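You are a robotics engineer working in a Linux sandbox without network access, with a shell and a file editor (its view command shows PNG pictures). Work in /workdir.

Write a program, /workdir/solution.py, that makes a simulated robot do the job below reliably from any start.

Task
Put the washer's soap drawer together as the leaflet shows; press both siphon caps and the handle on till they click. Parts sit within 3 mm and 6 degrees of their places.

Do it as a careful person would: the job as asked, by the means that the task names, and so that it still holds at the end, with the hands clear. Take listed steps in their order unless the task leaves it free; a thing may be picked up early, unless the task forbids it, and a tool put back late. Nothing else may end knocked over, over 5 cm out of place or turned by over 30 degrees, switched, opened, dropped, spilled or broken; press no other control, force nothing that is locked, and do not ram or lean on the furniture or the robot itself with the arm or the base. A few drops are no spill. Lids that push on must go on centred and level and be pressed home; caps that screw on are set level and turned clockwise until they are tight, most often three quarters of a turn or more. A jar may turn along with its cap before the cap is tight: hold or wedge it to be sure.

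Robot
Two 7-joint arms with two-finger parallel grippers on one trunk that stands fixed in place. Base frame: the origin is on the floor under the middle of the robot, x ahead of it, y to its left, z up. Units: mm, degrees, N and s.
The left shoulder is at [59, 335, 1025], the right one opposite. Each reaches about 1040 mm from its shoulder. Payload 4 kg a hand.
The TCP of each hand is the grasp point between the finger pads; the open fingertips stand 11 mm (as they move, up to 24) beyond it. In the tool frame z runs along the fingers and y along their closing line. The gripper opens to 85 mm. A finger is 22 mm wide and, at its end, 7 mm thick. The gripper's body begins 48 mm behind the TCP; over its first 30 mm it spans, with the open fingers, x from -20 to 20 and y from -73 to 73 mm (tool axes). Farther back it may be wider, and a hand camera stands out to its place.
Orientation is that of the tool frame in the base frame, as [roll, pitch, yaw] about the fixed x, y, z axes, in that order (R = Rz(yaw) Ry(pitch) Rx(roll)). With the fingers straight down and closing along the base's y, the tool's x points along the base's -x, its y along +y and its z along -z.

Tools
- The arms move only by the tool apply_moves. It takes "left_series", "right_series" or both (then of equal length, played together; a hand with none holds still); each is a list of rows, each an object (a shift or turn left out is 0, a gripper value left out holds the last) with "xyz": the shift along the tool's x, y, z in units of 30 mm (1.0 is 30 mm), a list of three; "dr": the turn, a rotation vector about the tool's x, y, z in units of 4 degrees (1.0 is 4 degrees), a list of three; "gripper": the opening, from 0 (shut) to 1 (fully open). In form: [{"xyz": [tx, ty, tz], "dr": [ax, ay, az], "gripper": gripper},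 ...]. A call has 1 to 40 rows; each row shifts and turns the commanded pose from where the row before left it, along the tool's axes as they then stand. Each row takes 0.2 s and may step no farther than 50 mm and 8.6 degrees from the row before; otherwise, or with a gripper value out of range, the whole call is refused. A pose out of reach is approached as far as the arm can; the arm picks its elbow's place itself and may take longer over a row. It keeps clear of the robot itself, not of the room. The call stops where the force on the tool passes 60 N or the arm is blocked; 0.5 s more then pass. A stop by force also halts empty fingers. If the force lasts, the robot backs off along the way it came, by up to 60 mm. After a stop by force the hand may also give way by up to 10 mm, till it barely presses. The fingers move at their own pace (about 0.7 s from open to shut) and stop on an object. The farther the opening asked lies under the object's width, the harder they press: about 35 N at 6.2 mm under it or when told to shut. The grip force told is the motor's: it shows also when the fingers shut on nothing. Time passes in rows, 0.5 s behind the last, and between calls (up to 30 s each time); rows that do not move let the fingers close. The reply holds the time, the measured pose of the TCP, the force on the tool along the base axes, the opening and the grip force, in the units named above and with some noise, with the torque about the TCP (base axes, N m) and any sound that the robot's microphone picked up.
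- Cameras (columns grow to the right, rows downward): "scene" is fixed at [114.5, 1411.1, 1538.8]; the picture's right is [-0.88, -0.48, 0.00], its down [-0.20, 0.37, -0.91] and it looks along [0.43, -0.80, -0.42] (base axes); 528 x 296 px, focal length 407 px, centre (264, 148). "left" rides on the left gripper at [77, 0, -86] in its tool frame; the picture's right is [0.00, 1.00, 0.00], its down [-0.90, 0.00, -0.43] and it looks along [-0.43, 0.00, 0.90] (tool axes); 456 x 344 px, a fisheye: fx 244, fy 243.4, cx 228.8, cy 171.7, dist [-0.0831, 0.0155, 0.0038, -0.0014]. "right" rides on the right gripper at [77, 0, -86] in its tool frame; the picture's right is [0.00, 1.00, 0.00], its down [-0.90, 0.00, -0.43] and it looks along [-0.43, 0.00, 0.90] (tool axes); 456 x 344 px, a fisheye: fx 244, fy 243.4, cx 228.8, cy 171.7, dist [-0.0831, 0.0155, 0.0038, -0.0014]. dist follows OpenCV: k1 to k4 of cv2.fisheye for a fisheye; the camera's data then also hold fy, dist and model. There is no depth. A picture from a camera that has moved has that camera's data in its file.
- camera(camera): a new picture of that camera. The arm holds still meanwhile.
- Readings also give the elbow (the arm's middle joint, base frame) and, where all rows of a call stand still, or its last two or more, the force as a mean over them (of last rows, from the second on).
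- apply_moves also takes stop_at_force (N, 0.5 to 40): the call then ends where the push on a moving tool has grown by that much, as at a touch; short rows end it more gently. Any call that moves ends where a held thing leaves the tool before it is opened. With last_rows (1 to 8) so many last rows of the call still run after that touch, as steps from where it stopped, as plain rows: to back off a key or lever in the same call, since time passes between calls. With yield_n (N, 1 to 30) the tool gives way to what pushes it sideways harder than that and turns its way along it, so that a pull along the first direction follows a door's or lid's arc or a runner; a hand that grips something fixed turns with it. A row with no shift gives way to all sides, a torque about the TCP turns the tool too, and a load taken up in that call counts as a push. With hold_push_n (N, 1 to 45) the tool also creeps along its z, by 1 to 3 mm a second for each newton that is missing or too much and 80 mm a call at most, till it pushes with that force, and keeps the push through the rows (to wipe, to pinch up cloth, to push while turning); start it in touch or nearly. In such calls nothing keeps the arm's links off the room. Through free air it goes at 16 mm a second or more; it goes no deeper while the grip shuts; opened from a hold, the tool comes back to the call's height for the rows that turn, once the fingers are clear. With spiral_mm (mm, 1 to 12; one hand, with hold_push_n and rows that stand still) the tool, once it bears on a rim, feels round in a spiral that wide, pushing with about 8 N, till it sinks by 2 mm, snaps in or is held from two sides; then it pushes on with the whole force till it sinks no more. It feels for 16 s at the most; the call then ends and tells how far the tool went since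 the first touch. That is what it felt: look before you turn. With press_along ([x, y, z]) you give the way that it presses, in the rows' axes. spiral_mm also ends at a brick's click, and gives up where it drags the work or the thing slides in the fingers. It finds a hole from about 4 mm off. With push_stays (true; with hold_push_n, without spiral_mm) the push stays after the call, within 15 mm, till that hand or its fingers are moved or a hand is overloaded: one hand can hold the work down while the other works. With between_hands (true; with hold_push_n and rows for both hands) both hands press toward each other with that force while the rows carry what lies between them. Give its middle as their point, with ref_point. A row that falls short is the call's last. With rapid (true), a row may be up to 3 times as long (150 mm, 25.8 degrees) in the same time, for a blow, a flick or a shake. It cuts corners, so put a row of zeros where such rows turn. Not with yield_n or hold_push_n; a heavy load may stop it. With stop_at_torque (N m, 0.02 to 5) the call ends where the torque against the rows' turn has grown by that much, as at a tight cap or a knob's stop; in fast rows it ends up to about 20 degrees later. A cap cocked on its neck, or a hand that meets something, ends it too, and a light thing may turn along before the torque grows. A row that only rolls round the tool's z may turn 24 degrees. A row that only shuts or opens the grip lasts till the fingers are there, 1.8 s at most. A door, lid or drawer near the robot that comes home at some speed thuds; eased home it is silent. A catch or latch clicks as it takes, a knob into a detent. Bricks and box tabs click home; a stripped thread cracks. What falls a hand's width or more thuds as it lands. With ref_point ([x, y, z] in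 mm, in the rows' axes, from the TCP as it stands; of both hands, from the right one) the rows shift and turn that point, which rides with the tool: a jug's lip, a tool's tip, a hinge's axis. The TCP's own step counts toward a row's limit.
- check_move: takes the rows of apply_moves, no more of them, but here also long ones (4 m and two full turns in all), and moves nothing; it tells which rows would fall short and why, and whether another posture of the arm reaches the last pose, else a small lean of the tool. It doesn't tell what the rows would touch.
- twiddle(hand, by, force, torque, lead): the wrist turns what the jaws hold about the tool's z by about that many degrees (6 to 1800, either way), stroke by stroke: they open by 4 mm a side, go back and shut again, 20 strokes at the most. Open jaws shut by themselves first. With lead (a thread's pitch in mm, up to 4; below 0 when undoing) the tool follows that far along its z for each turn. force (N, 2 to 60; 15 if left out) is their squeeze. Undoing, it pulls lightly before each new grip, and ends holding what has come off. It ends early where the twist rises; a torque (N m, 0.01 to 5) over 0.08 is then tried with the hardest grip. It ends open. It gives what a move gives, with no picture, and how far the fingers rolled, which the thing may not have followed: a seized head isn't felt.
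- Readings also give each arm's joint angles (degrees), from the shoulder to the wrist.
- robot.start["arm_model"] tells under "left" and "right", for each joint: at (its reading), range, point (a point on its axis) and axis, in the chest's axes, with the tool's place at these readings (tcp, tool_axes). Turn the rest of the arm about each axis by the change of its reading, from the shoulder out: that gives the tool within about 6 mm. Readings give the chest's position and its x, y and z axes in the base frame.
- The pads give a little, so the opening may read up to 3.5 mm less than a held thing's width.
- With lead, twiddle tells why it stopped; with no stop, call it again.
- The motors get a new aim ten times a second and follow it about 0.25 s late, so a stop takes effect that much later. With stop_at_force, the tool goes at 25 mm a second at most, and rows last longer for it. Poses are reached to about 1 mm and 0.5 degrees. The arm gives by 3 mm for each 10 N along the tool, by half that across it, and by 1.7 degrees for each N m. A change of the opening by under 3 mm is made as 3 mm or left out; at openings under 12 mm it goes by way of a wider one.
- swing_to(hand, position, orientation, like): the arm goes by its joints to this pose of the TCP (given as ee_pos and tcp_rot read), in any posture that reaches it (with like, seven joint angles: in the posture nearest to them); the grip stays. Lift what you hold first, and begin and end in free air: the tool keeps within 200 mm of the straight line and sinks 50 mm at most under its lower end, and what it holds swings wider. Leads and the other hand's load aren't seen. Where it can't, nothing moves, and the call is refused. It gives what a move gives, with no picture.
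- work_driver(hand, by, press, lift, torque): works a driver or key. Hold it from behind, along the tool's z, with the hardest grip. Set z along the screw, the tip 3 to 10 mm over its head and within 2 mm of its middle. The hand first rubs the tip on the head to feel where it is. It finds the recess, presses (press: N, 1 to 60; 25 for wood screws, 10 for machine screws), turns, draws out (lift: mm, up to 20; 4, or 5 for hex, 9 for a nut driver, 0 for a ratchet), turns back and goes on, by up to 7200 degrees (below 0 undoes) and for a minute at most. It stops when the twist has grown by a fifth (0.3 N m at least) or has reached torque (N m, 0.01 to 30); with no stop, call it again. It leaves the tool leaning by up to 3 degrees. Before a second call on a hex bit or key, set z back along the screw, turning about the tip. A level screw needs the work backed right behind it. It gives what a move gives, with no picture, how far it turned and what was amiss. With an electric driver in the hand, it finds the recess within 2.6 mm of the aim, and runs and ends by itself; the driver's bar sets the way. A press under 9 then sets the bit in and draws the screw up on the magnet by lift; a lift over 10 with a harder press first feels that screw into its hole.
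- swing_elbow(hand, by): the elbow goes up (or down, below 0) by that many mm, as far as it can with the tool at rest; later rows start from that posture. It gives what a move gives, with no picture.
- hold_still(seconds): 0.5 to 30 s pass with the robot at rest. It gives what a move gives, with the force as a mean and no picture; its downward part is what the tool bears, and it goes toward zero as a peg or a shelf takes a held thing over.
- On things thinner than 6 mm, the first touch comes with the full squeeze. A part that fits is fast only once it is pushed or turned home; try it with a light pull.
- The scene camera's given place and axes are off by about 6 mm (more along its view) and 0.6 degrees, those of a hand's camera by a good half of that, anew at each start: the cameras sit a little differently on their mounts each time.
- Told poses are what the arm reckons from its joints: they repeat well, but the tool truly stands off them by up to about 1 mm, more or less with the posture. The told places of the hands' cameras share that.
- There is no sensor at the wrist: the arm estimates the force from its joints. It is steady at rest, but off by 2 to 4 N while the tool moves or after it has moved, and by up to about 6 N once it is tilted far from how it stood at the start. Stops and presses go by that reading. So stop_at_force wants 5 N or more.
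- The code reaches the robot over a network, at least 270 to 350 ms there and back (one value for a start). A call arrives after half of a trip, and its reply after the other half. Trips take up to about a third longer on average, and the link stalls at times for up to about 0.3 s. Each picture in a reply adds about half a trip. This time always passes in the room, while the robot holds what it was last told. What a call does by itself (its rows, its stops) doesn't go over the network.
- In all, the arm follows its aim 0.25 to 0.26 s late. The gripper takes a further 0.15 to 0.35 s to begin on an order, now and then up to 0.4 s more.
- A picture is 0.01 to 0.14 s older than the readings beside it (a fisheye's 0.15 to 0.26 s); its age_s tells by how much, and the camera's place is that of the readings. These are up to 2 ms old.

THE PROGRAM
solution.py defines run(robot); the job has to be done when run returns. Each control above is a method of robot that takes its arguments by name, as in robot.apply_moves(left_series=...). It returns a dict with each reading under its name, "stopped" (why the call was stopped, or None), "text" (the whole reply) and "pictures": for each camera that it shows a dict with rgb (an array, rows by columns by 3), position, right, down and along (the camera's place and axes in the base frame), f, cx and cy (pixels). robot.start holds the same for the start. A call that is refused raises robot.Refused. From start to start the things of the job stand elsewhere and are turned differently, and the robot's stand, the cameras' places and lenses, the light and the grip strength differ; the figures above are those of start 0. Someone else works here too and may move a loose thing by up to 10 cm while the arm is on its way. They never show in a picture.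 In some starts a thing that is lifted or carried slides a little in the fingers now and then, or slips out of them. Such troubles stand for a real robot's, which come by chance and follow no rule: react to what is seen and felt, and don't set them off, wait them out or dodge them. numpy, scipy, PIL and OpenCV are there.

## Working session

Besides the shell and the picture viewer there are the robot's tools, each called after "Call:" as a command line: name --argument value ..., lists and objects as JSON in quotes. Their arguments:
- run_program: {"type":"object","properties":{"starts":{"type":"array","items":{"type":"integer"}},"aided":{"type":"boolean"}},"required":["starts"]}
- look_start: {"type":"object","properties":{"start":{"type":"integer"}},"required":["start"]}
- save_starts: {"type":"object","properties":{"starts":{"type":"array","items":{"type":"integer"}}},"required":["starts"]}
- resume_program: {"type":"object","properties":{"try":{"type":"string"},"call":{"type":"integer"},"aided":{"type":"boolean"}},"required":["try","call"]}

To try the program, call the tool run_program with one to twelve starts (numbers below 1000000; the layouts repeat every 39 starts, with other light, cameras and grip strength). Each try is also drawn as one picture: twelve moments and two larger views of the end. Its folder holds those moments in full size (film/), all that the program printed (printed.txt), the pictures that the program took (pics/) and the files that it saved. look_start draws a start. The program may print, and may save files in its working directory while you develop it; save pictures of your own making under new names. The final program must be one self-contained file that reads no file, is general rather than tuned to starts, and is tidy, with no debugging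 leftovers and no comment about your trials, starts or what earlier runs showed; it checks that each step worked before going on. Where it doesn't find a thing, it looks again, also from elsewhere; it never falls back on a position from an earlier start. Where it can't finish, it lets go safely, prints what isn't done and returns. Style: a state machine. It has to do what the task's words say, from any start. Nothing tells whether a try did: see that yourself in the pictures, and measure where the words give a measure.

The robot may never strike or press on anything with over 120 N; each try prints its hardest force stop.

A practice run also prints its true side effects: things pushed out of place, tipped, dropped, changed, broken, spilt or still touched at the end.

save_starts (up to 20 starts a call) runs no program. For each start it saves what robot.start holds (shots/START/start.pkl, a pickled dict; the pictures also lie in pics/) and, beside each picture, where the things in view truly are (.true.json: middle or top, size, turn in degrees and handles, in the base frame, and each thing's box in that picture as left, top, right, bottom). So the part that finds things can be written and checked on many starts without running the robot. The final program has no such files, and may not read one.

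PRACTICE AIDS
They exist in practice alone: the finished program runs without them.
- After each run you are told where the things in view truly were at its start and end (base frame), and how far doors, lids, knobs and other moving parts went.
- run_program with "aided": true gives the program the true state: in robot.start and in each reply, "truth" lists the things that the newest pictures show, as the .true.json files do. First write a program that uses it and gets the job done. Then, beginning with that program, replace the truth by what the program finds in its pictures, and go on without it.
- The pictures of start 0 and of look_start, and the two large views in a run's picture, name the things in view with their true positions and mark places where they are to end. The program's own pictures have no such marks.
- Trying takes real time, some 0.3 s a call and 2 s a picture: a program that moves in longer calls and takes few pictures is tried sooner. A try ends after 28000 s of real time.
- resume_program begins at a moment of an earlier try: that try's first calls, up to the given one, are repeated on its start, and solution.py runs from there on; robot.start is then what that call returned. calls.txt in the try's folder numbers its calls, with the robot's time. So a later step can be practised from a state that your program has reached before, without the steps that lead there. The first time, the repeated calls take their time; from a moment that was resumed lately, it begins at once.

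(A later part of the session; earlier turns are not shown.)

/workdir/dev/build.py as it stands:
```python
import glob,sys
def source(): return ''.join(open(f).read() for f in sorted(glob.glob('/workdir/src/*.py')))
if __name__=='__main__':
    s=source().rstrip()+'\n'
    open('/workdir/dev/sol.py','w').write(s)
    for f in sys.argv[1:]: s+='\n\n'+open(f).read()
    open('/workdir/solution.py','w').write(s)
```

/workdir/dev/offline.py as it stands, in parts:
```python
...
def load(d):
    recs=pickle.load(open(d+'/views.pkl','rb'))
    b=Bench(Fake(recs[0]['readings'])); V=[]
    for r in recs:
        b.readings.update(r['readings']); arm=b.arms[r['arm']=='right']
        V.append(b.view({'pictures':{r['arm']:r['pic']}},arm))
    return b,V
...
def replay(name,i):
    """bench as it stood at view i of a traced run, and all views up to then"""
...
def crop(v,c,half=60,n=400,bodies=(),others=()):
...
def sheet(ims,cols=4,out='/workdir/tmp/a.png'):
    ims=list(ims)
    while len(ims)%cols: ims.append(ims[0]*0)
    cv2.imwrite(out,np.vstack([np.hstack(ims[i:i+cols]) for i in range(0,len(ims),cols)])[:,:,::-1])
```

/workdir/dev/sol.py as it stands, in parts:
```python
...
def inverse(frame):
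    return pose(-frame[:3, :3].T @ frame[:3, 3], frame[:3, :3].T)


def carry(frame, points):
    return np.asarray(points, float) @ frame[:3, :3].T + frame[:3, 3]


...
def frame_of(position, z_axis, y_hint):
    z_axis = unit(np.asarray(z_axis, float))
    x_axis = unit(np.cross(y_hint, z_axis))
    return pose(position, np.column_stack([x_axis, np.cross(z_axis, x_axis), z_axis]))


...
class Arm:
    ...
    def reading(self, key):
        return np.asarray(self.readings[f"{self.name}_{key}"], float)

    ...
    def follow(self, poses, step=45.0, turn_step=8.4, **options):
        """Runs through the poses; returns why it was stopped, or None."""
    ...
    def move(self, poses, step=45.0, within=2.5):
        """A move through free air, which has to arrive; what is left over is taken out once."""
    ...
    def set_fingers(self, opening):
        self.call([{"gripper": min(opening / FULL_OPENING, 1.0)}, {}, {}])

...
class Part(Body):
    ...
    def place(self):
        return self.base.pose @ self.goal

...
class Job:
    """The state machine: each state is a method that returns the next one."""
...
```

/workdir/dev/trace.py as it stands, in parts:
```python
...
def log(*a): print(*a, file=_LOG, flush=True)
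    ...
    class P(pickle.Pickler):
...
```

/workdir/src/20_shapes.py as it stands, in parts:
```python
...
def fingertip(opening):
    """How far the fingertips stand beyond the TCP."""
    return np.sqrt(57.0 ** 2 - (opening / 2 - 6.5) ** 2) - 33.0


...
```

```bash
cd /workdir; cat src/30_vision.py; cat dev/trace.py; cat dev/resume.py; cat dev/lg; cat dev/ed.py
```

```text
# ------------------------------------------------------------------ pictures

def play(shifts, turns, axes=np.eye(3)):
    """How far a pose may be off, along and about three axes."""
    return block_diag(axes * shifts, axes * turns)


STEADY_VIEW, LOOSE_MOUNT = play(0.35, 0.08), play((3, 3, 6), 0.4)
FAR_OFF = 1e4
Evidence = namedtuple("Evidence", "view likeness depth")


def sample(image, pixels, method=cv2.INTER_LINEAR):
    """Values of an image at a two-dimensional array of pixels."""
    pixels = pixels.astype(np.float32)
    return cv2.remap(image, pixels[..., 0], pixels[..., 1], method)


def in_sight(eye, points, bodies, grown=-0.1):
    """Which of the points have none of the bodies between them and the eye."""
    rays, reach = unit(points - eye), np.linalg.norm(points - eye, axis=1)
    seen = np.ones(len(points), bool)
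    for body in bodies:
        seen[seen] = body.entry(eye, rays[seen], grown) > reach[seen] - 0.5
    return seen


class View:
    """A hand camera's picture, the place it was taken from, and the hands that hide part of it."""

    def __init__(self, picture, arm, tool, hands, steady=STEADY_VIEW):
        self.picture, self.rgb = picture, np.asarray(picture["rgb"], np.float32)
        self.focal = np.array([picture["f"], picture.get("fy", picture["f"])])
        self.centre = np.array([picture["cx"], picture["cy"]])
        self.lens = np.r_[np.asarray(picture["dist"], float)[::-1], 1.0]
        self.arm, self.told, self.hands = arm, tool @ EYE, hands
        self.drift, self.steady, self.casts = np.zeros(6), steady, {}

    @property
    def pose(self):
        return self.told @ nudge(self.arm.mount + self.drift)

    @property
    def eye(self):
        return self.pose[:3, 3]

    def project(self, points):
        local = carry(inverse(self.pose), points)
        across = np.hypot(local[..., 0], local[..., 1]) + 1e-9
        theta = np.minimum(np.arctan2(across, local[..., 2]), 1.5)
        scale = theta * np.polyval(self.lens, theta ** 2) / across
        return self.centre + self.focal * local[..., :2] * scale[..., None]

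    def rays(self, pixels):
        flat = (pixels - self.centre) / self.focal
        radius = np.linalg.norm(flat, axis=-1, keepdims=True) + 1e-9
        theta = radius
        for _ in range(8):
            theta = radius / np.polyval(self.lens, theta ** 2)
        return np.concatenate([flat / radius * np.sin(theta), np.cos(theta)], axis=-1) @ self.pose[:3, :3].T

    def framed(self, pixels, border=4):
        size = np.array(self.rgb.shape[1::-1])
        return (((pixels > border) & (pixels < size - 1 - border)).all(-1)
                & (np.linalg.norm((pixels - self.centre) / self.focal, axis=-1) < 0.95))

    def sees(self, points, bodies):
        """Which of the points lie in the picture with nothing in front of them."""
        seen = self.framed(self.project(points))
        seen[seen] = in_sight(self.eye, points[seen], self.hands, 1.5)
        seen[seen] = in_sight(self.eye, points[seen], bodies)
        return seen

    @cached_property
    def grid(self):
        """Every second pixel of every second row."""
        rows, columns = self.rgb.shape[:2]
        return np.stack(np.meshgrid(np.arange(0.5, columns, 2), np.arange(0.5, rows, 2)), axis=-1)

    def depth(self, bodies, grown):
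        """For each pixel, how far off the nearest of these bodies is."""
        nearest = np.full(self.grid.shape[:2], FAR_OFF, np.float32)
        for body in bodies:
            key = body.shape, body.pose.tobytes(), grown
            if key not in self.casts:
                self.casts[key] = body.entry(self.eye, self.rays(self.grid).reshape(-1, 3), grown).astype(np.float32)
            nearest = np.minimum(nearest, self.casts[key].reshape(nearest.shape))
        return nearest.repeat(2, 0).repeat(2, 1)

    def covered(self, bodies, grown):
        return self.depth(bodies, grown) < FAR_OFF

    @property
    def blind(self):
        return self.covered(self.hands, 1.0) | ~self.framed(self.grid, 0).repeat(2, 0).repeat(2, 1)

    def likeness(self, colour):
        """For each pixel, from -1 to 1, whether it has this colour."""
        rgb = cv2.GaussianBlur(self.rgb, (0, 0), 0.6) / self.arm.white
        light = rgb.mean(2)
        red, green, blue = np.moveaxis(rgb / (3 * light[..., None] + 0.06), 2, 0)
        greenish, reddish = green - (red + blue) / 2, red - blue
        margins = {
            "wood": ((reddish - 0.1) / 0.04, (light - 0.2) / 0.05),
            "blue": ((-reddish - 0.13) / 0.08,),
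            "green": ((greenish - 0.1) / 0.03, (green - red - 0.04) / 0.03),
            "orange": ((red - green + 0.16 * light - 0.21) / 0.02, (reddish - 0.18) / 0.04, (light - 0.17) / 0.04),
            "black": ((0.25 - light) / 0.07,),
            "grey": ((0.1 - np.abs(reddish)) / 0.04, (0.02 - greenish) / 0.012, (light - 0.16) / 0.05),
        }[colour]
        return np.clip(np.min(margins, axis=0), -1, 1).astype(np.float32)

    def evidence(self, colour, table, known):
        """The likeness over the table, left open where a known body could pass for a thing of that colour."""
        result = cv2.morphologyEx(self.likeness(colour), cv2.MORPH_CLOSE, np.ones((3, 3)), iterations=2)
        alike = self.covered([body for body in known if body.colour in (colour, "any")], 2.0)
        result[self.blind | (result > 0) & (alike | ~self.covered([table], 14.0))] = 0
        return Evidence(self, result, self.depth(known, 0.5))

    def edges(self, body, bodies):
        """The edge points of a body that this picture can show, and their normals in it."""
        points, ways, outline = body.shape.edges(carry(inverse(body.pose), self.eye))
        world = carry(body.pose, points)
        seen = self.sees(world, bodies) & (np.linalg.norm(world - self.eye, axis=1) < 520)
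        pixels = self.project(world)
        along = self.project(carry(body.pose, points + 0.5 * ways)) - pixels
        if (seen & outline).any():
            seen &= outline | (cKDTree(pixels[seen & outline]).query(pixels)[0] > 3.5)
        seen &= np.linalg.norm(along, axis=1) > 0.1
        return points[seen], unit(along[seen])[:, ::-1] * (-1, 1)

    def nearest_edges(self, pixels, normals, reach):
        """Along each normal: how far off the likeliest edge lies, and how strong it is."""
        steps = np.arange(-reach - 1, reach + 1.01, 0.25)
        line = pixels[:, None] + normals[:, None] * steps[:, None]
        beside = (normals[:, ::-1] * (-1, 1))[:, None]
        profile = sum(sample(self.rgb, line + side * beside, cv2.INTER_CUBIC) for side in (-1, 0, 1)) / 3
        slope = np.linalg.norm(profile[:, 4:] - profile[:, :-4], axis=2) / np.sqrt(3)
        before, middle, after, steps = slope[:, :-2], slope[:, 1:-1], slope[:, 2:], steps[3:-3]
        merit = np.where((middle >= before) & (middle > after), middle * np.exp(-(steps / reach) ** 2), 0)
        best = np.arange(len(pixels)), merit.argmax(1)
        curve = np.minimum(before[best] - 2 * middle[best] + after[best], -1e-6)
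        distance = steps[best[1]] + np.clip(0.125 * (before[best] - after[best]) / curve, -0.25, 0.25)
        return distance, np.where(merit[best] > 0, middle[best], 0)


def view_of_pads(views):
    """The mean of one camera's pictures, in which only its open fingers stay sharp, in the tool's frame."""
    picture = dict(views[0].picture, rgb=np.mean([view.rgb for view in views], axis=0))
    return View(picture, views[0].arm, np.eye(4), [], STEADY_VIEW / 20)


def silhouette(view, colour):
    """A view in which the only edges are the borders of one colour."""
    twin = copy.copy(view)
    twin.rgb = np.repeat(cv2.GaussianBlur(view.likeness(colour), (0, 0), 1.0)[..., None] * 60, 3, axis=2)
    return twin


def fit_edges(views, free, fixed, others=(), reaches=(4, 3, 2, 1.5, 1.5), mounts=False):
    """Moves the free bodies ({body: its play}) and the cameras until the edges of the free and
    the fixed bodies lie on those in the pictures."""
    arms = list({view.arm.name: view.arm for view in views}.values()) if mounts else []
    owners = list(free) + list(views) + arms
    column = {owner: slice(6 * i, 6 * i + 6) for i, owner in enumerate(owners)}
    plays = block_diag(*free.values(), *[view.steady for view in views], *[LOOSE_MOUNT] * len(arms))
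    stiffness = np.linalg.inv(plays @ plays.T)
    state = np.concatenate([np.zeros(6)] * len(free) + [view.drift for view in views] + [arm.mount for arm in arms])
    starts = {body: (pose(body.middle), pose(-body.middle) @ body.pose) for body in free}
    bodies = list(free) + list(fixed)

    def leverage(frame, points, gradient):
        return np.hstack([gradient @ frame[:3, :3],
                          np.radians(np.cross(points - frame[:3, 3], gradient) @ frame[:3, :3])])

    for round_, reach in enumerate(reaches):
        if round_ % 2 == 0:
            edges = [(view, body, *view.edges(body, bodies + list(others))) for view in views for body in bodies]
        matches = []
        for view, body, points, normals in edges:
            if len(points):
                pixels = view.project(carry(body.pose, points))
                distance, strength = view.nearest_edges(pixels, normals, reach)
                matches.append((view, body, points, normals, pixels + normals * distance[:, None],
                                np.clip((strength - 3) / 15, 0, 1)))
        for _ in range(3):
            normal, pull = stiffness.copy(), -stiffness @ state
            for view, body, points, normals, targets, trust in matches:
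                world = carry(body.pose, points)
                pixels = view.project(world[None] + np.vstack([np.zeros(3), np.eye(3) * 0.1])[:, None])
                miss = ((targets - pixels[0]) * normals).sum(1)
                gradient = ((pixels[1:] - pixels[0]) * normals).sum(2).T / 0.1
                rows = np.zeros((len(points), len(state)))
                rows[:, column[view]] = -leverage(view.pose, world, gradient)
                if mounts:
                    rows[:, column[view.arm]] = rows[:, column[view]]
                if body in free:
                    rows[:, column[body]] = leverage(pose(body.middle), world, gradient)
                weight = 2 * trust / (1 + (miss / max(0.4, reach / 3)) ** 2) ** 2
                normal += rows.T @ (rows * weight[:, None])
                pull += rows.T @ (weight * miss)
            state = state + np.linalg.solve(normal, pull)
            for body, (pivot, start) in starts.items():
                body.pose = pivot @ nudge(state[column[body]]) @ start
            for view in views:
                view.drift = state[column[view]]
            for arm in arms:
                arm.mount = state[column[arm]]


def support(views, body, others):
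    """The share of a body's edges that the pictures bear out, and how many were in sight."""
    hits = []
    for view in views:
        points, normals = view.edges(body, [body] + list(others))
        if len(points):
            distance, strength = view.nearest_edges(view.project(carry(body.pose, points)), normals, 2)
            hits.extend((np.abs(distance) < 0.8) & (strength > 4))
    return (np.mean(hits) if hits else 0.0), len(hits)


def coverage(evidence, shape, poses):
    """For each pose of a shape: how much of it is seen in its colour, and how much in another (1 is all of it)."""
    points, normals = shape.skin
    every = max(1, len(points) // 300)
    picks = np.random.default_rng(0).permutation(len(points))[::every]
    world = points[picks] @ poses[:, :3, :3].transpose(0, 2, 1) + poses[:, None, :3, 3]
    normals = normals[picks] @ poses[:, :3, :3].transpose(0, 2, 1)
    right, wrong, usual = 0.0, 0.0, 0.0
    for view, likeness, depth in evidence:
        toward, pixels = view.eye - world, view.project(world)
        distance = np.linalg.norm(toward, axis=2)
        area = np.maximum((toward * normals).sum(2), 0) / distance ** 3
        seen = area * sample(likeness, pixels) * (distance < sample(depth, pixels, cv2.INTER_NEAREST) + 3)
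        right, wrong = right + np.maximum(seen, 0).sum(1), wrong - np.minimum(seen, 0).sum(1)
        usual = usual + area.sum(1).mean()
    return right / usual, wrong / usual


def climb(merit, start, spreads, middle, rounds=6, count=80, settle=lambda poses: poses):
    """Random search for the pose of most merit near a start, by shifts along the base's axes and turns about 'middle'."""
    random, best = np.random.default_rng(1), start
    for round_ in range(rounds):
        steps = random.normal(size=(count, 6)) * np.asarray(spreads, float) * 0.7 ** round_
        steps[0] = 0
        pivot = pose(carry(best, middle))
        poses = settle(pivot @ nudge(steps) @ inverse(pivot) @ best)
        best = poses[merit(poses).argmax()]
    return best


def find_mount(view, pads):
    """Sets where a camera sits on its hand, by its picture of the finger pads."""
    tries = []
    for guess in itertools.product((-4, 0, 4), (-5, 0, 5), (-12, -6, 0, 6, 12)):
        view.arm.mount = np.r_[guess, 0.0, 0.0, 0.0]
        fit_edges([view], {}, [pads], reaches=(6, 4, 2), mounts=True)
        tries.append((support([view], pads, [])[0], view.arm.mount))
    view.arm.mount = max(tries, key=lambda found: found[0])[1]


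def overhead(view, image, frame, xs, ys):
    """An image as it falls on the plane z = 0 of a frame; its rows run along x."""
    grid = np.stack(np.meshgrid(xs, ys, [0.0], indexing="ij"), axis=-1)[:, :, 0]
    return sample(image, view.project(carry(frame, grid)))


def find_board(views):
    """The board's rough pose: wood of its size, with the pale shell at its place on it."""
    cell = 8.0
    xs, ys = np.arange(0, 1100, cell), np.arange(-900, 900, cell)
    maps = [np.where(view.blind, 0, view.likeness("wood")).astype(np.float32) for view in views]
    across, along = np.meshgrid(np.arange(-36, 37) * cell, np.arange(-54, 55) * cell, indexing="ij")
    best = (-1.0, None)
    for height in np.arange(650, 851, 10.0):
        plan = sum(overhead(view, wood, shift(z=height), xs, ys) for view, wood in zip(views, maps))
        for yaw in range(-24, 25, 3):
            x, y, _ = np.moveaxis(carry(turn(Z, -yaw), np.stack([across, along, 0 * along], -1)), -1, 0)
            beyond = np.maximum(np.abs(x) - BOARD.high[0], np.abs(y) - BOARD.high[1])
            pattern = np.where(beyond < -30, 0.2, np.where(beyond < 0, 1.0, np.where(beyond < 30, -1.0, 0.0)))
            pattern[(np.abs(x - SHELL_STANDS[0, 3]) < 60) & (np.abs(y - SHELL_STANDS[1, 3]) < 110)] = -0.5
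            match = cv2.matchTemplate(plan, pattern.astype(np.float32), cv2.TM_CCORR) / np.abs(pattern).sum()
            row, column = np.unravel_index(match.argmax(), match.shape)
            if match.max() > best[0]:
                best = match.max(), shift(xs[row + 36], ys[column + 54], height) @ turn(Z, yaw)
    return best[1] if best[0] > 0.3 else None




# ---- debug tracing (development only)
import pickle, time, os, sys
np.set_printoptions(suppress=True, linewidth=200, precision=2)
_LOG = open('log.txt', 'w'); _REC = []; _JOB = [None]
def log(*a): print(*a, file=_LOG, flush=True)
def _r(x, n=1): return np.round(np.asarray(x, float), n).tolist()
def _wrap(cls, name, after=None, before=None):
    f = getattr(cls, name)
    def g(self, *a, **k):
        c = before(self, *a, **k) if before else None
        r = f(self, *a, **k)
        if after: after(self, r, c, *a, **k)
        return r
    g.__name__ = name; setattr(cls, name, g)
def _snapshot(b):
    return dict(shell=b.shell.pose, leaflet=b.leaflet.pose, board=b.board.pose, parts=[(p.pose, p.fitted) for p in b.parts], mounts=[a.mount for a in b.arms], white=[a.white for a in b.arms],
                loads=[(b.parts.index(a.load), a.hold) if a.load else None for a in b.arms])
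import io, base64
_STATES = []; _CALLS = [0]
def _objects(job):
    b = job.bench
    return [job, b, *b.arms, b.board, b.table, b.racks, b.shell, b.leaflet, b.surrounds, *b.parts]
def _freeze(job):
    objs = _objects(job)
    class P(pickle.Pickler):
        def persistent_id(self, o):
            for i, x in enumerate(objs):
                if o is x: return ('obj', i)
            if isinstance(o, tuple) and hasattr(o, '_fields'): return ('nt', type(o).__name__, tuple(o))
            if isinstance(o, View): return ('none',)
    f = io.BytesIO()
    P(f).dump([{k: v for k, v in vars(o).items() if k not in ('robot', 'readings', 'shape', 'views', 'goal', 'rack', 'base', 'name', 'colour', 'parts', 'arms')} for o in objs])
    return f.getvalue()
def _thaw(job, data):
    objs = _objects(job)
    class U(pickle.Unpickler):
        def persistent_load(self, t):
            return objs[t[1]] if t[0] == 'obj' else globals()[t[1]](*t[2]) if t[0] == 'nt' else None
    for o, d in zip(objs, U(io.BytesIO(data)).load()): vars(o).update(d)
class _Counted:
    def __init__(self, robot): self._r = robot
    def __getattr__(self, k):
        f = getattr(self._r, k)
        if k in ('start', 'Refused'): return f
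        def g(*a, **kw):
            _CALLS[0] += 1
            return f(*a, **kw)
        return g
def _state(name):
    def before(job, *a, **k):
        _JOB[0] = job
        _STATES.append((_CALLS[0], name, _freeze(job)))
        log(f"== {name} [{job.part.name if job.part else ''}] t={job.bench.readings['time_s']:.0f} cpu={time.process_time():.0f} views={len(_REC)} call={_CALLS[0]}")
    return before
for _n, _f in list(vars(Job).items()):
    if callable(_f) and _n not in ('__init__', 'run', 'height', 'close_on', 'carry_on') and not _n.startswith('_'): _wrap(Job, _n, before=_state(_n))
def _view(b, v, c, reply, arm):
    v.index = len(_REC)
    _REC.append(dict(pic=reply['pictures'][arm.name], arm=arm.name, readings={k: x for k, x in reply.items() if k not in ('pictures', 'arm_model')}, snap=_snapshot(b)))
_wrap(Bench, 'view', _view)
def _truth(b, p):
    T = [t for t in b.readings.get('truth') or [] if p.name in t['name']]
    return _r(min([p.middle - t['centre'] for t in T], key=np.linalg.norm)) if T and p.pose is not None else ''
def _rel(b, p): return _r(carry(inverse(b.board.pose), p.middle)) if p.pose is not None else None
_MER = []
_wrap(Search, 'refine', lambda b, r, c, *a: _MER.append(round(float(r), 2)))
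def _spot(s, r, c):
    b, p, views = s.bench, s.part, [e.view for e in s.evidence]
    log('  spot', p.name, r, _rel(b, p), _r(p.down, 2) if r else '', _MER[-8:], _truth(b, p), [v.index for v in views][:4]); _MER.clear()
_wrap(Search, 'spot', _spot, lambda *a: _MER.clear()); _wrap(Search, 'confirm', _spot, lambda *a: _MER.clear())
def _gauge(b, r, c, p, views, slack):
    log('  gauge', p.name, round(float(r), 2), 'moved', _r(offset(c[0], p.pose)), 'to place', _r(offset(p.place, p.pose)), 'shell', _r(offset(c[1], b.shell.pose)), _truth(b, p), [v.index for v in views])
_wrap(Bench, 'gauge', _gauge, lambda b, p, v, s: (next((a.tool @ inverse(a.hold) for a in b.arms if a.load is p), p.pose), b.shell.pose))
_wrap(Cap, 'bore', lambda p, r, c, v, o: log('  bore', v.index, round(float(r), 2)))
def _plan(job, r, c):
    pl = job.plan; t = job.part.pose @ pl.grip.hold; u = pl.place @ pl.grip.hold
    log('  plan', pl.arm.name, 'final' if pl.final else 'pass' if pl.onward else 'shift', 'w', pl.grip.width, 'tilts', _r([angle(t[:3, 2], -Z), angle(u[:3, 2], -Z)], 0), 'slack', _r(pl.arm.slack([t, u]), 0),
        'room', _r([finger_room(job.bench, job.part, job.part.pose, pl.grip, pl.gap), finger_room(job.bench, job.part, pl.place, pl.grip, 0)]), 'to', _r(carry(inverse(job.bench.board.pose), pl.place[:3, 3]), 0))
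_wrap(Job, 'choose_grip', _plan)
_wrap(Job, 'reach', lambda job, r, c: (log('  reach', _MER, _r(offset(c, job.part.pose)), _truth(job.bench, job.part)), _MER.clear()), lambda job: (_MER.clear(), job.part.pose)[1])
_NC = [0]
def _call(arm, r, c, rows, **o):
    t = arm.readings['text']; _NC[0] += 1
    extra = ' | '.join(l for l in t.split('\n') if l and not any(l.startswith(k) for k in ('time_s', 'left_', 'right_', 'chest', 'left joints', 'right joints', 'head pan')))
    if o or r or extra or (len(rows) <= 3 and (arm.load or rows[0].get('gripper') == 0)):
        h = _r(offset(arm.load.place, arm.load.pose)) if arm.load and apart(arm.load.place, arm.load.pose)[0] < 80 else ''
        log('   call', arm.name[0], len(rows), o or '', 'F', _r(arm.reading('force'), 0), 'open', arm.opening, float(arm.reading('grasp_force')), h, r or extra[:200])
_wrap(Arm, 'call', _call)
def _follow(arm, r, c, poses, *a, **k):
    d = apart(arm.tool, poses[-1])
    if (d[0] > 4 or d[1] > 2) and sys._getframe(2).f_code.co_name not in ('press', 'push'):
        log('   short', arm.name, _r(d), 'goal', _r(poses[-1][:3, 3], 0), _r(poses[-1][:3, 2], 2), 'model', _r([x for i, x in enumerate(arm.posture(poses[-1])) if i != 2], 0), 'q', _r(arm.reading('joint angles'), 0), 'elbow', _r(arm.reading('elbow'), 0))
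_wrap(Arm, 'follow', _follow)
_print = print
def print(*a, **k):
    _print(*a, **k)
    if 'file' not in k: log('!!', *a)
_run = run
def run(robot):
    robot = _Counted(robot)
    try:
        if 'RESUME' in globals():
            _CALLS[0] = RESUME[0]; job = Job(robot); _thaw(job, base64.b64decode(RESUME[2])); job.bench.unrest = job.moves = 0
            globals().get('TWEAK', lambda job: None)(job)
            job.find_board = getattr(job, RESUME[1]); job.run()
        else: _run(robot)
    except Exception:
        import traceback; log(traceback.format_exc()); raise
    finally: pickle.dump(_REC, open('views.pkl', 'wb')); pickle.dump(_STATES, open('states.pkl', 'wb'))
"""python3 resume.py RUN CALL STATE [extra.py]: debug build that goes on from that state"""
import sys,glob,pickle,base64,subprocess
run,call,state=sys.argv[1],int(sys.argv[2]),sys.argv[3]
S=[s for s in pickle.load(open(glob.glob('/workdir/runs/*'+run)[0]+'/states.pkl','rb')) if s[0]==call and s[1]==state][-1]
subprocess.run(['python3','build.py','trace.py']+sys.argv[4:])
open('/workdir/solution.py','a').write('\nRESUME=%r\n'%((call,state,base64.b64encode(S[2]).decode()),))
#!/bin/bash
# lg RUN_START [pattern to start from] [width] : compact log
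f=$(ls -d /workdir/runs/*$1)/log.txt
sed -n "/${2:-== find}/,\$p" $f | sed 's/head pan, tilt: \[[^]]*\]\( | \)\?//; s/\.0\([],]\)/\1/g; s/the force on the tool changed by as much as was asked.*/FORCE/; s/{.stop_at_force.: \([0-9]*\)}/s\1/' | grep -v "^== \(choose_part\|size_up\|done\|let_go\|recover\|choose_grip\|take\|set_down\|release\)" | grep -v "^   call . [0-9]* s\(10\|20\|7\) F.*[0-9]  *$" | grep -v "^   call . [0-9]*  F.*[0-9]  *$" | cut -c1-${3:-200}
def sub(f,a,b):
    f='/workdir/src/'+f; s=open(f).read(); assert s.count(a)==1,(f,a,s.count(a)); open(f,'w').write(s.replace(a,b))
def between(f,a,b,new):
    """replace from the start of a up to the start of b (b=None: to the end)"""
    f='/workdir/src/'+f; s=open(f).read(); assert s.count(a)==1,(f,a,s.count(a)); i=s.index(a); j=len(s) if b is None else s.index(b,i+1)
    open(f,'w').write(s[:i]+new+s[j:])
```

```bash
cd /workdir; cat dev/offline.py; ls dev; ls runs | tail -30; ls runs/022_start0 | head; grep -n "handle" runs/022_start0/log.txt | head -40 | cut -c1-220
```

```text
import build,pickle,glob,json,time,sys,os
exec(build.source())
def truth(s):
    T={}
    for c in ['scene','left','right']:
        for t in json.load(open(f'/workdir/shots/{s}/pics/000_{c}.true.json'))['things']: T[(t['name'],tuple(t['centre']))]=t
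    return list(T.values())
class Fake:
    def __init__(s,start): s.start=start
def load(d):
    recs=pickle.load(open(d+'/views.pkl','rb'))
    b=Bench(Fake(recs[0]['readings'])); V=[]
    for r in recs:
        b.readings.update(r['readings']); arm=b.arms[r['arm']=='right']
        V.append(b.view({'pictures':{r['arm']:r['pic']}},arm))
    return b,V
def draw(views,bodies,out,cols=3,s=1.4,imgs=None,others=()):
    ims=[]
    for i,v in enumerate(views):
        a=cv2.resize((v.rgb if imgs is None else imgs[i]).astype(np.uint8),None,fx=s,fy=s,interpolation=cv2.INTER_CUBIC)
        for b in bodies:
            p,_=v.edges(b,list(bodies)+list(others))
            for u in v.project(carry(b.pose,p)): cv2.circle(a,tuple(int(x*16) for x in (u+.5)*s-.5),8,(255,0,255),-1,shift=4)
        ims.append(a)
    while len(ims)%cols: ims.append(ims[0]*0)
    cv2.imwrite(out,np.vstack([np.hstack(ims[i:i+cols]) for i in range(0,len(ims),cols)])[:,:,::-1])
DIRS={int(d.split('start')[1]):d for d in sorted(glob.glob('/workdir/runs/00[67]_*')) if len(pickle.load(open(d+'/views.pkl','rb')))>5}
np.set_printoptions(suppress=True,linewidth=200)
def ready(s):
    k=pickle.load(open('/workdir/dev/kit.pkl','rb'))[s]; b,V=load(DIRS[s])
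    b.shell.pose,b.leaflet.pose=k['shell'],k['leaflet']; b.lay_out(b.shell.pose@inverse(SHELL_STANDS))
    for a,m,w in zip(b.arms,k['mounts'],k['white']): a.mount,a.white=m,w
    for v,d in zip(V,k['drift']): v.drift=d
    for p in b.parts:
        if p.rack is not None: p.pose=b.board.pose@p.rack
    return b,V[2:]
def replay(name,i):
    """bench as it stood at view i of a traced run, and all views up to then"""
    d=glob.glob(f'/workdir/runs/*{name}')[0]; recs=pickle.load(open(d+'/views.pkl','rb'))
    b=Bench(Fake(recs[0]['readings'])); V=[]
    for r in recs[:i+1]:
        b.readings.update(r['readings']); arm=b.arms[r['arm']=='right']
        V.append(b.view({'pictures':{r['arm']:r['pic']}},arm))
    k=recs[i]['snap']; b.lay_out(k['board']); b.shell.pose,b.leaflet.pose=k['shell'],k['leaflet']
    for p,(q,f) in zip(b.parts,k['parts']): p.pose,p.fitted=q,f
    for a,m,w,l in zip(b.arms,k['mounts'],k['white'],k['loads']):
        a.mount,a.white,a.aim=m,w,a.tool
        if l: a.load,a.hold=b.parts[l[0]],l[1]
    return b,V
def crop(v,c,half=60,n=400,bodies=(),others=()):
    f=frame_of(c,c-v.eye,-Z+0.01*X); g=np.linspace(-half,half,n)
    P=carry(f,np.stack(np.meshgrid(g,g,[0.]),-1)[:,:,0])
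    im=np.ascontiguousarray(sample(v.rgb,v.project(P),cv2.INTER_CUBIC).clip(0,255).astype(np.uint8))
    e=carry(inverse(f),v.eye)
    for b in bodies:
        p,_=v.edges(b,list(bodies)+list(others)); q=carry(inverse(f)@b.pose,p); q=e+(q-e)*(-e[2]/(q[:,2:]-e[2]))
        for u in (q[:,:2]+half)/(2*half)*(n-1): cv2.circle(im,tuple(int(x*16) for x in u),14,(255,0,255),-1,cv2.LINE_AA,shift=4)
    return im
def sheet(ims,cols=4,out='/workdir/tmp/a.png'):
    ims=list(ims)
    while len(ims)%cols: ims.append(ims[0]*0)
    cv2.imwrite(out,np.vstack([np.hstack(ims[i:i+cols]) for i in range(0,len(ims),cols)])[:,:,::-1])
base.py
build.py
cal.pkl
cal4.pkl
dims.py
e.py
e1.py
e2.py
e3.py
ed.py
f1.py
fitlib.py
kit.pkl
lg
mounts.pkl
offline.py
ortho.py
pv.pkl
resume.py
sheet.py
sol.py
t1.py
t_board.py
t_cache.py
t_cal.py
t_col.py
t_cover.py
t_crop.py
t_d1.py
t_find.py
t_lay.py
t_pads.py
t_pads2.py
t_pads3.py
t_pads4.py
t_pads5.py
t_pads6.py
t_pads7.py
t_plan.py
t_post.py
t_rand.py
t_route.py
t_s.py
t_syn.py
trace.py
vis.py
x_collect.py
x_jit.py
x_t.py
x_under.py
009_start12
010_start12
010_start4
011_start12
011_start4
012_start23
012_start9
013_start23
014_start16
014_start23
014_start8
015_start8
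016_start8
017_start8
018_start8
019_start8
020_start8
021_start8
022_start0
022_start1
022_start12
022_start13
022_start17
022_start2
022_start22
022_start25
022_start26
022_start28
022_start3
022_start7
calls.txt
film
film.png
log.txt
pics
printed.txt
solution.py
states.pkl
views.pkl
11:  spot handle False None  [0.26, 0.4, 0.44, 0.23, 0.25, 0.32, 0.39, 0.26]  [2, 3, 4, 5]
427:  spot handle True [92.0, 364.1, 1.3] [0.0, -0.99, 0.15] [0.62, 0.44, 0.26, 0.23, 0.27, 0.22, 0.25, 0.25] [-0.5, 0.6, 0.4] [112, 113, 114, 115]
429:== find [handle] t=1599 cpu=180 views=122 call=647
430:  spot handle False [92.0, 364.1, 1.3]  [0.53] [-0.5, 0.6, 0.4] [122, 123]
431:== look_round [handle] t=1627 cpu=182 views=124 call=654
432:  spot handle True [92.1, 364.9, 1.3] [-0.0, -0.97, 0.25] [0.57, 0.22, 0.34, 0.17, 0.58, 0.11, 0.16, 0.58] [-0.4, 1.5, 0.4] [122, 123, 124, 125]
433:== size_up [handle] t=1649 cpu=193 views=127 call=664
434:== choose_grip [handle] t=1649 cpu=193 views=127 call=664
436:== reach [handle] t=1649 cpu=194 views=127 call=664
438:== take [handle] t=1668 cpu=195 views=128 call=668
442:== set_down [handle] t=1678 cpu=195 views=128 call=673
445:== choose_part [handle] t=1698 cpu=195 views=128 call=681
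446:== find [handle] t=1698 cpu=195 views=128 call=681
447:  spot handle False [-58.0, 200.7, 7.0]  [0.55] [0.6, -0.8, -0.9] [128, 129]
448:== look_round [handle] t=1710 cpu=198 views=130 call=688
449:  spot handle True [-58.0, 202.2, 7.9] [-0.0, -1.0, -0.0] [0.35, 0.36, 0.35, 0.56, 0.56, 0.48, 0.4, 0.22] [0.6, 0.6, -0.0] [128, 129, 130, 131]
450:== size_up [handle] t=1740 cpu=215 views=133 call=699
451:== choose_grip [handle] t=1740 cpu=215 views=133 call=699
453:== reach [handle] t=1740 cpu=215 views=133 call=699
455:== take [handle] t=1768 cpu=216 views=134 call=703
459:== aim [handle] t=1777 cpu=216 views=134 call=707
460:  gauge handle 0.61 moved [-1.3, -1.4, -0.4, -1.5, 0.2, 0.7] to place [-1.5, -0.4, 18.9, -0.7, -0.0, 1.0] shell [-0.0, 2.1, 0.4, 0.0, 0.0, -0.1] [-0.3, 0.1, -0.4] [134, 135]
461:== fit [handle] t=1792 cpu=223 views=136 call=714
466:== press [handle] t=1806 cpu=223 views=136 call=718
470:== release [handle] t=1810 cpu=223 views=136 call=721
472:== check [handle] t=1818 cpu=223 views=136 call=725
473:  gauge handle 0.24 moved [1.9, -2.0, -1.2, -7.6, -1.4, -3.7] to place [2.0, -1.6, -0.7, -7.7, -1.3, -3.6] shell [-0.0, -0.0, -0.0, 0.0, 0.0, 0.1] [2.1, -7.7, 37.0] [136, 137]
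474:!! check: the handle is not seen in its place
475:== recover [handle] t=1818 cpu=224 views=138 call=727
476:== choose_part [handle] t=1818 cpu=224 views=138 call=727
477:== find [handle] t=1818 cpu=224 views=138 call=727
478:  spot handle False [56.5, 125.8, 44.9]  [0.0] [2.1, -7.7, 37.0] [138, 139]
479:== look_round [handle] t=1837 cpu=227 views=140 call=735
480:  spot handle True [54.6, 133.9, 8.0] [-0.0, -1.0, -0.02] [0.44, 0.42, 0.44, 0.42, 0.44, 0.52, 0.48, 0.3] [0.3, 0.4, 0.1] [138, 139, 140, 141]
481:== size_up [handle] t=1855 cpu=245 views=143 call=745
482:== choose_grip [handle] t=1855 cpu=245 views=143 call=745
483:!! choose_grip: there is no way to take the handle
484:== recover [handle] t=1855 cpu=249 views=143 call=745
485:== choose_part [handle] t=1855 cpu=249 views=143 call=745
486:== find [handle] t=1855 cpu=249 views=143 call=745
```

```bash
cd /workdir; for s in 0 2 3 13; do echo "--- $s"; grep -n -A16 "== aim \[handle\]" runs/022_start$s/log.txt | head -22 | sed 's/head pan, tilt: \[[^]]*\]\( | \)\?//' | cut -c1-190; done
```

```text
--- 0
459:== aim [handle] t=1777 cpu=216 views=134 call=707
460-  gauge handle 0.61 moved [-1.3, -1.4, -0.4, -1.5, 0.2, 0.7] to place [-1.5, -0.4, 18.9, -0.7, -0.0, 1.0] shell [-0.0, 2.1, 0.4, 0.0, 0.0, -0.1] [-0.3, 0.1, -0.4] [134, 135]
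461-== fit [handle] t=1792 cpu=223 views=136 call=714
462-   call l 3  F [2.0, 0.0, -1.0] open 14.1 35.5 [0.1, 1.5, 12.4, 0.2, -0.2, 0.4] 
463-   call l 3  F [1.0, -0.0, -0.0] open 14.1 34.9 [0.3, 0.3, 12.2, 0.0, -0.2, -0.3] 
464-   call l 7 {'stop_at_force': 12} F [2.0, 2.0, -1.0] open 14.1 34.8 [-0.2, -0.0, 5.7, 0.1, -0.3, -0.2] 
465-   call l 4 {'stop_at_force': 14} F [2.0, 3.0, -0.0] open 14.1 34.4 [0.3, -0.3, 1.3, 0.0, -0.1, -0.2] 
466-== press [handle] t=1806 cpu=223 views=136 call=718
467-   call l 3  F [2.0, 5.0, -0.0] open 14.1 34.7 [0.3, -0.2, 0.9, 0.2, -0.2, -0.2] 
468-   call l 3  F [3.0, 8.0, -0.0] open 14.1 34.7 [-0.1, -0.2, 0.2, -0.1, -0.1, -0.1] heard: snap
469-   call l 3  F [3.0, 1.0, -1.0] open 14.1 34.3 [-0.0, -0.2, 0.2, -0.1, -0.1, -0.2] 
470-== release [handle] t=1810 cpu=223 views=136 call=721
471-   call l 3  F [2.0, 3.0, -0.0] open 17.2 0.0  heard: pop
472-== check [handle] t=1818 cpu=223 views=136 call=725
473-  gauge handle 0.24 moved [1.9, -2.0, -1.2, -7.6, -1.4, -3.7] to place [2.0, -1.6, -0.7, -7.7, -1.3, -3.6] shell [-0.0, -0.0, -0.0, 0.0, 0.0, 0.1] [2.1, -7.7, 37.0] [136, 137]
474-!! check: the handle is not seen in its place
475-== recover [handle] t=1818 cpu=224 views=138 call=727
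--- 2
291:== aim [handle] t=1090 cpu=135 views=93 call=454
292-  gauge handle 0.52 moved [-0.8, 0.6, -0.3, 0.2, 1.0, 2.2] to place [-1.7, 0.5, 18.5, 1.6, 0.8, 2.5] shell [-0.1, 1.9, 0.0, 0.0, -0.0, -0.0] [0.1, -1.1, 1.0] [93, 94]
293-== fit [handle] t=1106 cpu=143 views=95 call=460
294-   call l 3  F [-1.0, 0.0, -2.0] open 14.0 38.7 [-0.0, 0.4, 12.5, 0.3, 0.2, 0.0] 
295-   call l 7 {'stop_at_force': 12} F [-1.0, 3.0, 0.0] open 14.0 39.3 [-0.6, 0.7, 5.5, 0.4, 0.3, 0.1] 
296-   call l 4 {'stop_at_force': 14} F [-1.0, 7.0, 1.0] open 14.0 39.1 [0.7, 0.5, 3.7, 0.7, -0.2, 0.2] 
297-== press [handle] t=1118 cpu=143 views=95 call=463
298-   call l 3  F [-4.0, 11.0, 2.0] open 14.0 38.4 [0.9, 0.6, 3.4, 1.0, -0.5, 0.2] 
299-   call l 3  F [-2.0, 13.0, 2.0] open 14.0 38.5 [0.7, 0.5, 3.1, 1.3, -0.9, 0.1] 
300-   call l 3  F [-5.0, 16.0, 2.0] open 14.0 38.4 [0.7, 0.5, 3.0, 1.5, -0.9, 0.2] 
301-   call l 3  F [-4.0, 19.0, 3.0] open 14.0 38.6 [0.6, 0.7, 2.5, 1.6, -1.6, 0.1] 
302-   call l 3  F [-5.0, 22.0, 2.0] open 14.0 38.8 [0.6, 0.7, 2.3, 1.9, -1.6, 0.1] 
303-   call l 3  F [-1.0, 22.0, 1.0] open 14.4 38.4 [0.8, 0.6, 0.4, 2.1, -2.0, 0.0] 
304-   call l 3  F [-2.0, 22.0, 3.0] open 14.4 39.1 [1.3, 0.4, -2.7, 2.1, -2.0, 0.0] 
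305-== release [handle] t=1130 cpu=143 views=95 call=471
306-== check [handle] t=1138 cpu=143 views=95 call=475
307-  gauge handle 0.2 moved [0.3, -0.6, -0.4, 1.8, -0.8, -2.3] to place [-0.3, -1.1, 0.7, 1.7, -0.9, -2.3] shell [-0.0, -0.8, -0.0, 0.0, -0.0, 0.0] [12.5, -50.9, 39.5] [95, 96]
--
342:== aim [handle] t=1280 cpu=173 views=108 call=533
343-  gauge handle 0.57 moved [-0.6, -0.5, 0.1, -0.1, 0.3, 0.7] to place [-0.0, -0.2, 17.6, -0.0, 0.4, 0.8] shell [0.1, 0.4, 0.2, -0.0, -0.0, -0.0] [0.0, -0.7, 1.0] [108, 109]
344-== fit [handle] t=1292 cpu=180 views=110 call=539
345-   call l 3  F [0.0, 1.0, 1.0] open 14.0 38.3 [0.3, 1.0, 12.2, -0.1, -0.1, 0.4] 
--- 3
326:== aim [handle] t=1176 cpu=157 views=95 call=497
327-  gauge handle 0.66 moved [0.4, 0.5, -0.2, -1.3, 0.1, 0.7] to place [-0.1, 0.2, 17.6, -1.0, -0.0, 1.0] shell [-0.2, -0.1, 0.5, 0.0, -0.0, -0.1] [-0.5, -0.4, 0.1] [95, 96]
328-== fit [handle] t=1189 cpu=165 views=97 call=503
329-   call l 3  F [-1.0, -1.0, -1.0] open 13.9 33.6 [0.2, -0.3, 12.0, -0.1, -0.0, -0.2] 
330-   call l 7 {'stop_at_force': 12} F [-2.0, 0.0, -1.0] open 13.9 33.8 [-0.4, 0.3, 4.7, -0.1, -0.0, -0.2] 
331-   call l 4 {'stop_at_force': 14} F [-2.0, 2.0, -0.0] open 13.9 33.3 [-0.1, 0.2, 0.8, -0.1, -0.1, -0.2] 
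332-== press [handle] t=1201 cpu=165 views=97 call=506
333-   call l 3  F [-3.0, 5.0, 0.0] open 13.9 34.2 [0.4, 0.1, -1.5, 0.0, -0.1, -0.2] 
334-   call l 3  F [-3.0, 7.0, 0.0] open 13.9 34.0 [0.5, 0.2, -1.7, 0.2, -0.2, -0.2] 
335-   call l 3  F [-3.0, 8.0, 1.0] open 13.9 33.8 [0.4, 0.1, -2.5, 0.2, -0.2, -0.2] heard: snap
336-   call l 3  F [-2.0, 1.0, 0.0] open 13.9 34.4 [0.4, 0.2, -2.5, 0.2, -0.2, -0.2] 
337-== release [handle] t=1206 cpu=165 views=97 call=510
338-== check [handle] t=1213 cpu=165 views=97 call=514
339-  gauge handle 0.68 moved [0.2, -0.7, -1.6, -3.3, -0.3, -0.2] to place [-0.0, -0.6, 0.1, -2.3, 0.0, -0.2] shell [-0.0, 0.7, -0.1, 0.0, -0.0, -0.1] [-0.6, 0.1, 0.5] [97, 98]
340-== done [handle] t=1213 cpu=165 views=99 call=516
341-== choose_part [handle] t=1213 cpu=165 views=99 call=516
342-== finish [handle] t=1213 cpu=165 views=99 call=516
--- 13
364:== aim [handle] t=1659 cpu=303 views=144 call=663
365-  gauge handle 0.65 moved [-0.2, 0.6, 0.1, 0.4, 0.3, -0.8] to place [-0.2, 0.4, 18.8, 0.6, 0.4, -0.8] shell [-0.2, 0.7, 0.7, 0.0, 0.0, -0.1] [-0.0, -0.4, -0.1] [144, 145]
366-== fit [handle] t=1672 cpu=310 views=146 call=670
367-   call l 3  F [-0.0, 0.0, -1.0] open 14.0 43.1 [0.4, 0.3, 12.6, 0.1, -0.2, 0.0] 
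368-   call l 7 {'stop_at_force': 12} F [-2.0, 0.0, -2.0] open 14.0 42.7 [0.3, 0.1, 4.9, 0.1, -0.1, 0.0] 
369-   call l 4 {'stop_at_force': 14} F [-1.0, 4.0, -1.0] open 14.0 42.9 [0.7, 0.1, 0.8, 0.1, -0.1, 0.0] 
370-== press [handle] t=1684 cpu=310 views=146 call=673
371-   call l 3  F [-2.0, 6.0, -0.0] open 14.0 42.6 [0.4, -0.0, 0.0, 0.3, -0.1, 0.0] 
372-   call l 3  F [-2.0, 8.0, 0.0] open 14.0 43.6 [0.2, 0.0, -1.1, 0.4, 0.0, 0.0] heard: snap
373-   call l 3  F [-1.0, 2.0, -1.0] open 14.0 42.5 [0.1, 0.1, -1.1, 0.3, 0.1, 0.0] 
374-== release [handle] t=1688 cpu=310 views=146 call=676
375-== check [handle] t=1695 cpu=310 views=146 call=680
376-  gauge handle 0.69 moved [-0.1, -0.9, -1.3, -4.3, 0.2, 1.0] to place [-0.0, -0.6, 0.0, -3.2, 0.2, 0.8] shell [-0.2, 0.7, -0.0, 0.0, -0.0, 0.0] [0.2, -0.4, -0.2] [146, 147]
377-== done [handle] t=1695 cpu=310 views=148 call=682
378-== choose_part [handle] t=1695 cpu=310 views=148 call=682
379-== finish [handle] t=1695 cpu=310 views=148 call=682
380-!! The drawer is put together.
```

```bash
cd /workdir/dev; export OMP_NUM_THREADS=1 OPENBLAS_NUM_THREADS=1; cat > /tmp/v.py <<'E'
import sys; sys.path.insert(0,'/workdir/dev')
from offline import *
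b,V=replay('022_start0',137)
h=b.parts[-1]
c=h.place[:3,3]+np.array([0,15,0])
ims=[crop(V[i],c,70,480) for i in (134,135,136,137)]
b,V=replay('022_start3',len(pickle.load(open('/workdir/runs/022_start3/views.pkl','rb')))-1)
h=b.parts[-1]
c=h.place[:3,3]+np.array([0,15,0])
ims+=[crop(V[i],c,70,480) for i in (-2,-1)]
sheet(ims,3)
E
python3 /tmp/v.py
```

```text
(no output)
```

View /workdir/tmp/a.png

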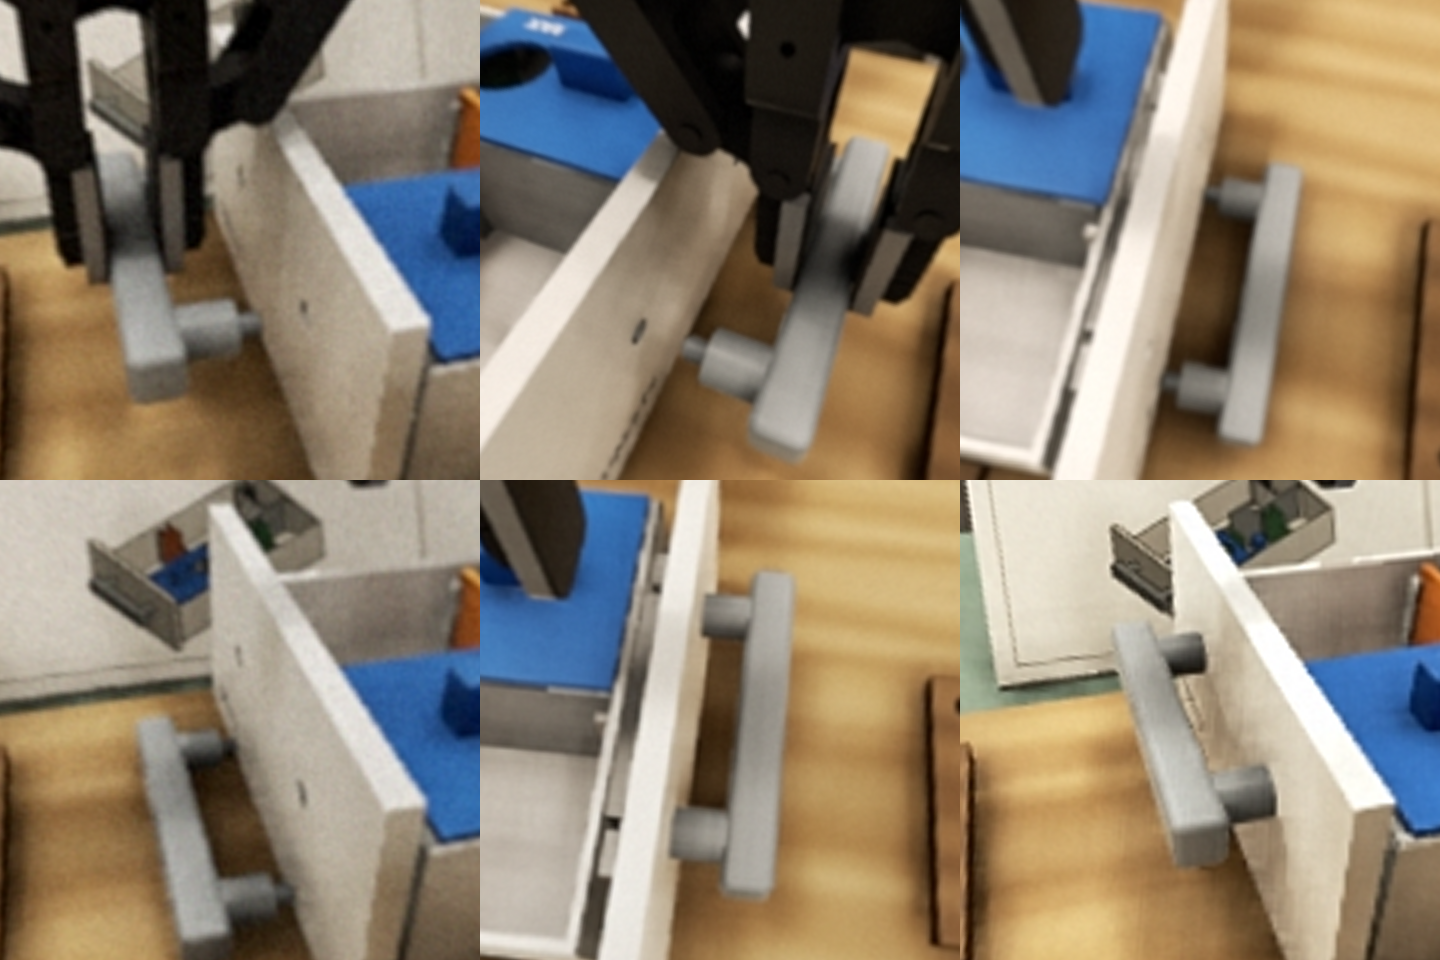

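```bash
cd /workdir/dev; cat > x_prof.py <<'E'
def TWEAK(job):
    def exp(job):
        b=job.bench; arm=b.arms[0]; P=b.parts[-2].pose
        arm.load=None
        def tool(h,gap): return P@frame_of((0,4+7+gap,h+fingertip(14)),-Z,Y if (arm.tool[:3,1]@P[:3,1])>0 else -Y)
        arm.move([tool(90,25)]); arm.set_fingers(14)
        for h in (70,60,56,52,50,48,46,44,42,40,70):
            arm.move([tool(h,22)],step=10); f0=arm.reading('force')
            out=[]
            for g in (16,14,12,10,8,6,4):
                arm.follow([tool(h,g)],step=3)
                p=carry(inverse(P),arm.tool[:3,3]); f=(arm.reading('force')-f0)@P[:3,1]
                out.append((round(p[1]-11,1),round(f)))
                if f>6: break
            log('PROF',h,round(p[2]-fingertip(14),1),arm.opening,[(float(a),c) for a,c in out])
            arm.move([tool(h,22)],step=10)
    Job.recover=exp
E
python3 resume.py 022_start0 727 recover x_prof.py
```

```text
(no output)
```

Call:
resume_program --try "022_start0" --call 727 --aided true

```text
start 0: the program ran to its end; ended at 1946 s after 84 calls; force stops 0; side effects: none; picture: runs/023_start0/film.png
truly, at the start (base frame, mm): long divider middle [528.0, 80.0, 785.0], turned -90.0 degrees; short divider middle [713.0, -110.0, 784.0], turned -90.0 degrees; gel flap middle [713.0, -190.0, 784.0], turned -90.0 degrees; sieve middle [613.0, -110.0, 784.0], turned -90.0 degrees; short divider middle [613.0, -190.0, 784.0], turned -90.0 degrees; softener cover middle [526.0, 282.0, 763.0], turned -107.0 degrees; front panel middle [678.0, 400.0, 790.0], turned 180.0 degrees; siphon cap middle [507.0, -72.0, 761.0], turned 44.0 degrees; siphon cap middle [785.0, -229.0, 756.0], turned -40.0 degrees; drawer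 handle middle [720.0, 464.0, 751.0], turned 160.0 degrees; soap drawer job board middle [628.0, 100.0, 752.0], turned -90.0 degrees; soap drawer shell middle [683.0, 84.0, 778.0], turned -90.0 degrees
truly, at the end (base frame, mm): long divider middle [684.0, 78.0, 789.0], turned -90.0 degrees; short divider middle [650.0, 98.0, 788.0], turned -90.0 degrees; gel flap middle [718.0, 118.0, 788.0], turned -89.0 degrees; sieve middle [717.0, -7.0, 788.0], turned -90.0 degrees; short divider middle [650.0, 29.0, 788.0], turned 90.0 degrees; softener cover middle [649.0, 149.0, 813.0], turned -90.0 degrees; front panel middle [684.0, 208.0, 790.0], turned -180.0 degrees; siphon cap middle [650.0, 64.0, 775.0], turned 140.0 degrees; siphon cap middle [650.0, 129.0, 775.0], turned 12.0 degrees; drawer handle middle [682.0, 234.0, 758.0], turned -180.0 degrees; soap drawer job board middle [628.0, 100.0, 752.0], turned -90.0 degrees; soap drawer shell middle [684.0, 83.0, 778.0], turned -90.0 degrees; soap drawer leaflet middle [883.0, 107.0, 873.0], turned -90.0 degrees; yellow thread cone middle [678.0, 310.0, 514.0], turned -90.0 degrees; thread stand job board middle [768.0, 100.0, 467.0], turned -90.0 degrees
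Not done: handle
```

```bash
cd /workdir; grep PROF runs/023_start0/log.txt
```

```text
PROF 70 71.5 14.7 [(16.0, 0), (13.7, 1), (11.9, 1), (11.7, 3), (9.8, 4), (8.4, 4), (6.1, 4)]
PROF 60 61.1 14.1 [(15.7, 0), (14.4, 0), (12.4, 1), (12.0, 3), (11.6, 5), (10.4, 6)]
PROF 56 56.3 13.7 [(16.3, 1), (14.2, 1), (12.3, 3), (11.8, 5), (11.7, 7)]
PROF 52 52.4 13.7 [(15.7, 1), (13.8, 2), (12.6, 3), (12.1, 5), (11.8, 7)]
PROF 50 50.3 13.7 [(15.9, 1), (13.9, 1), (12.5, 2), (12.1, 4), (11.9, 6)]
PROF 48 48.4 13.7 [(16.0, 2), (14.0, 1), (12.5, 4), (12.4, 6), (12.1, 8)]
PROF 46 46.6 13.7 [(16.2, 1), (13.9, 0), (12.4, 2), (12.3, 4), (12.1, 6)]
PROF 44 44.7 13.7 [(15.4, 1), (14.2, 1), (12.8, 2), (12.7, 4), (12.5, 6)]
PROF 42 42.0 13.7 [(16.3, 0), (14.3, 0), (13.1, 3), (12.9, 5), (12.8, 6)]
PROF 40 41.6 13.7 [(16.6, 2), (14.2, 1), (13.1, 3), (12.9, 5), (12.8, 6)]
PROF 70 70.8 14.7 [(16.1, 1), (14.1, 1), (12.3, 2), (11.1, 4), (8.9, 4), (7.4, 5), (5.3, 5)]
```

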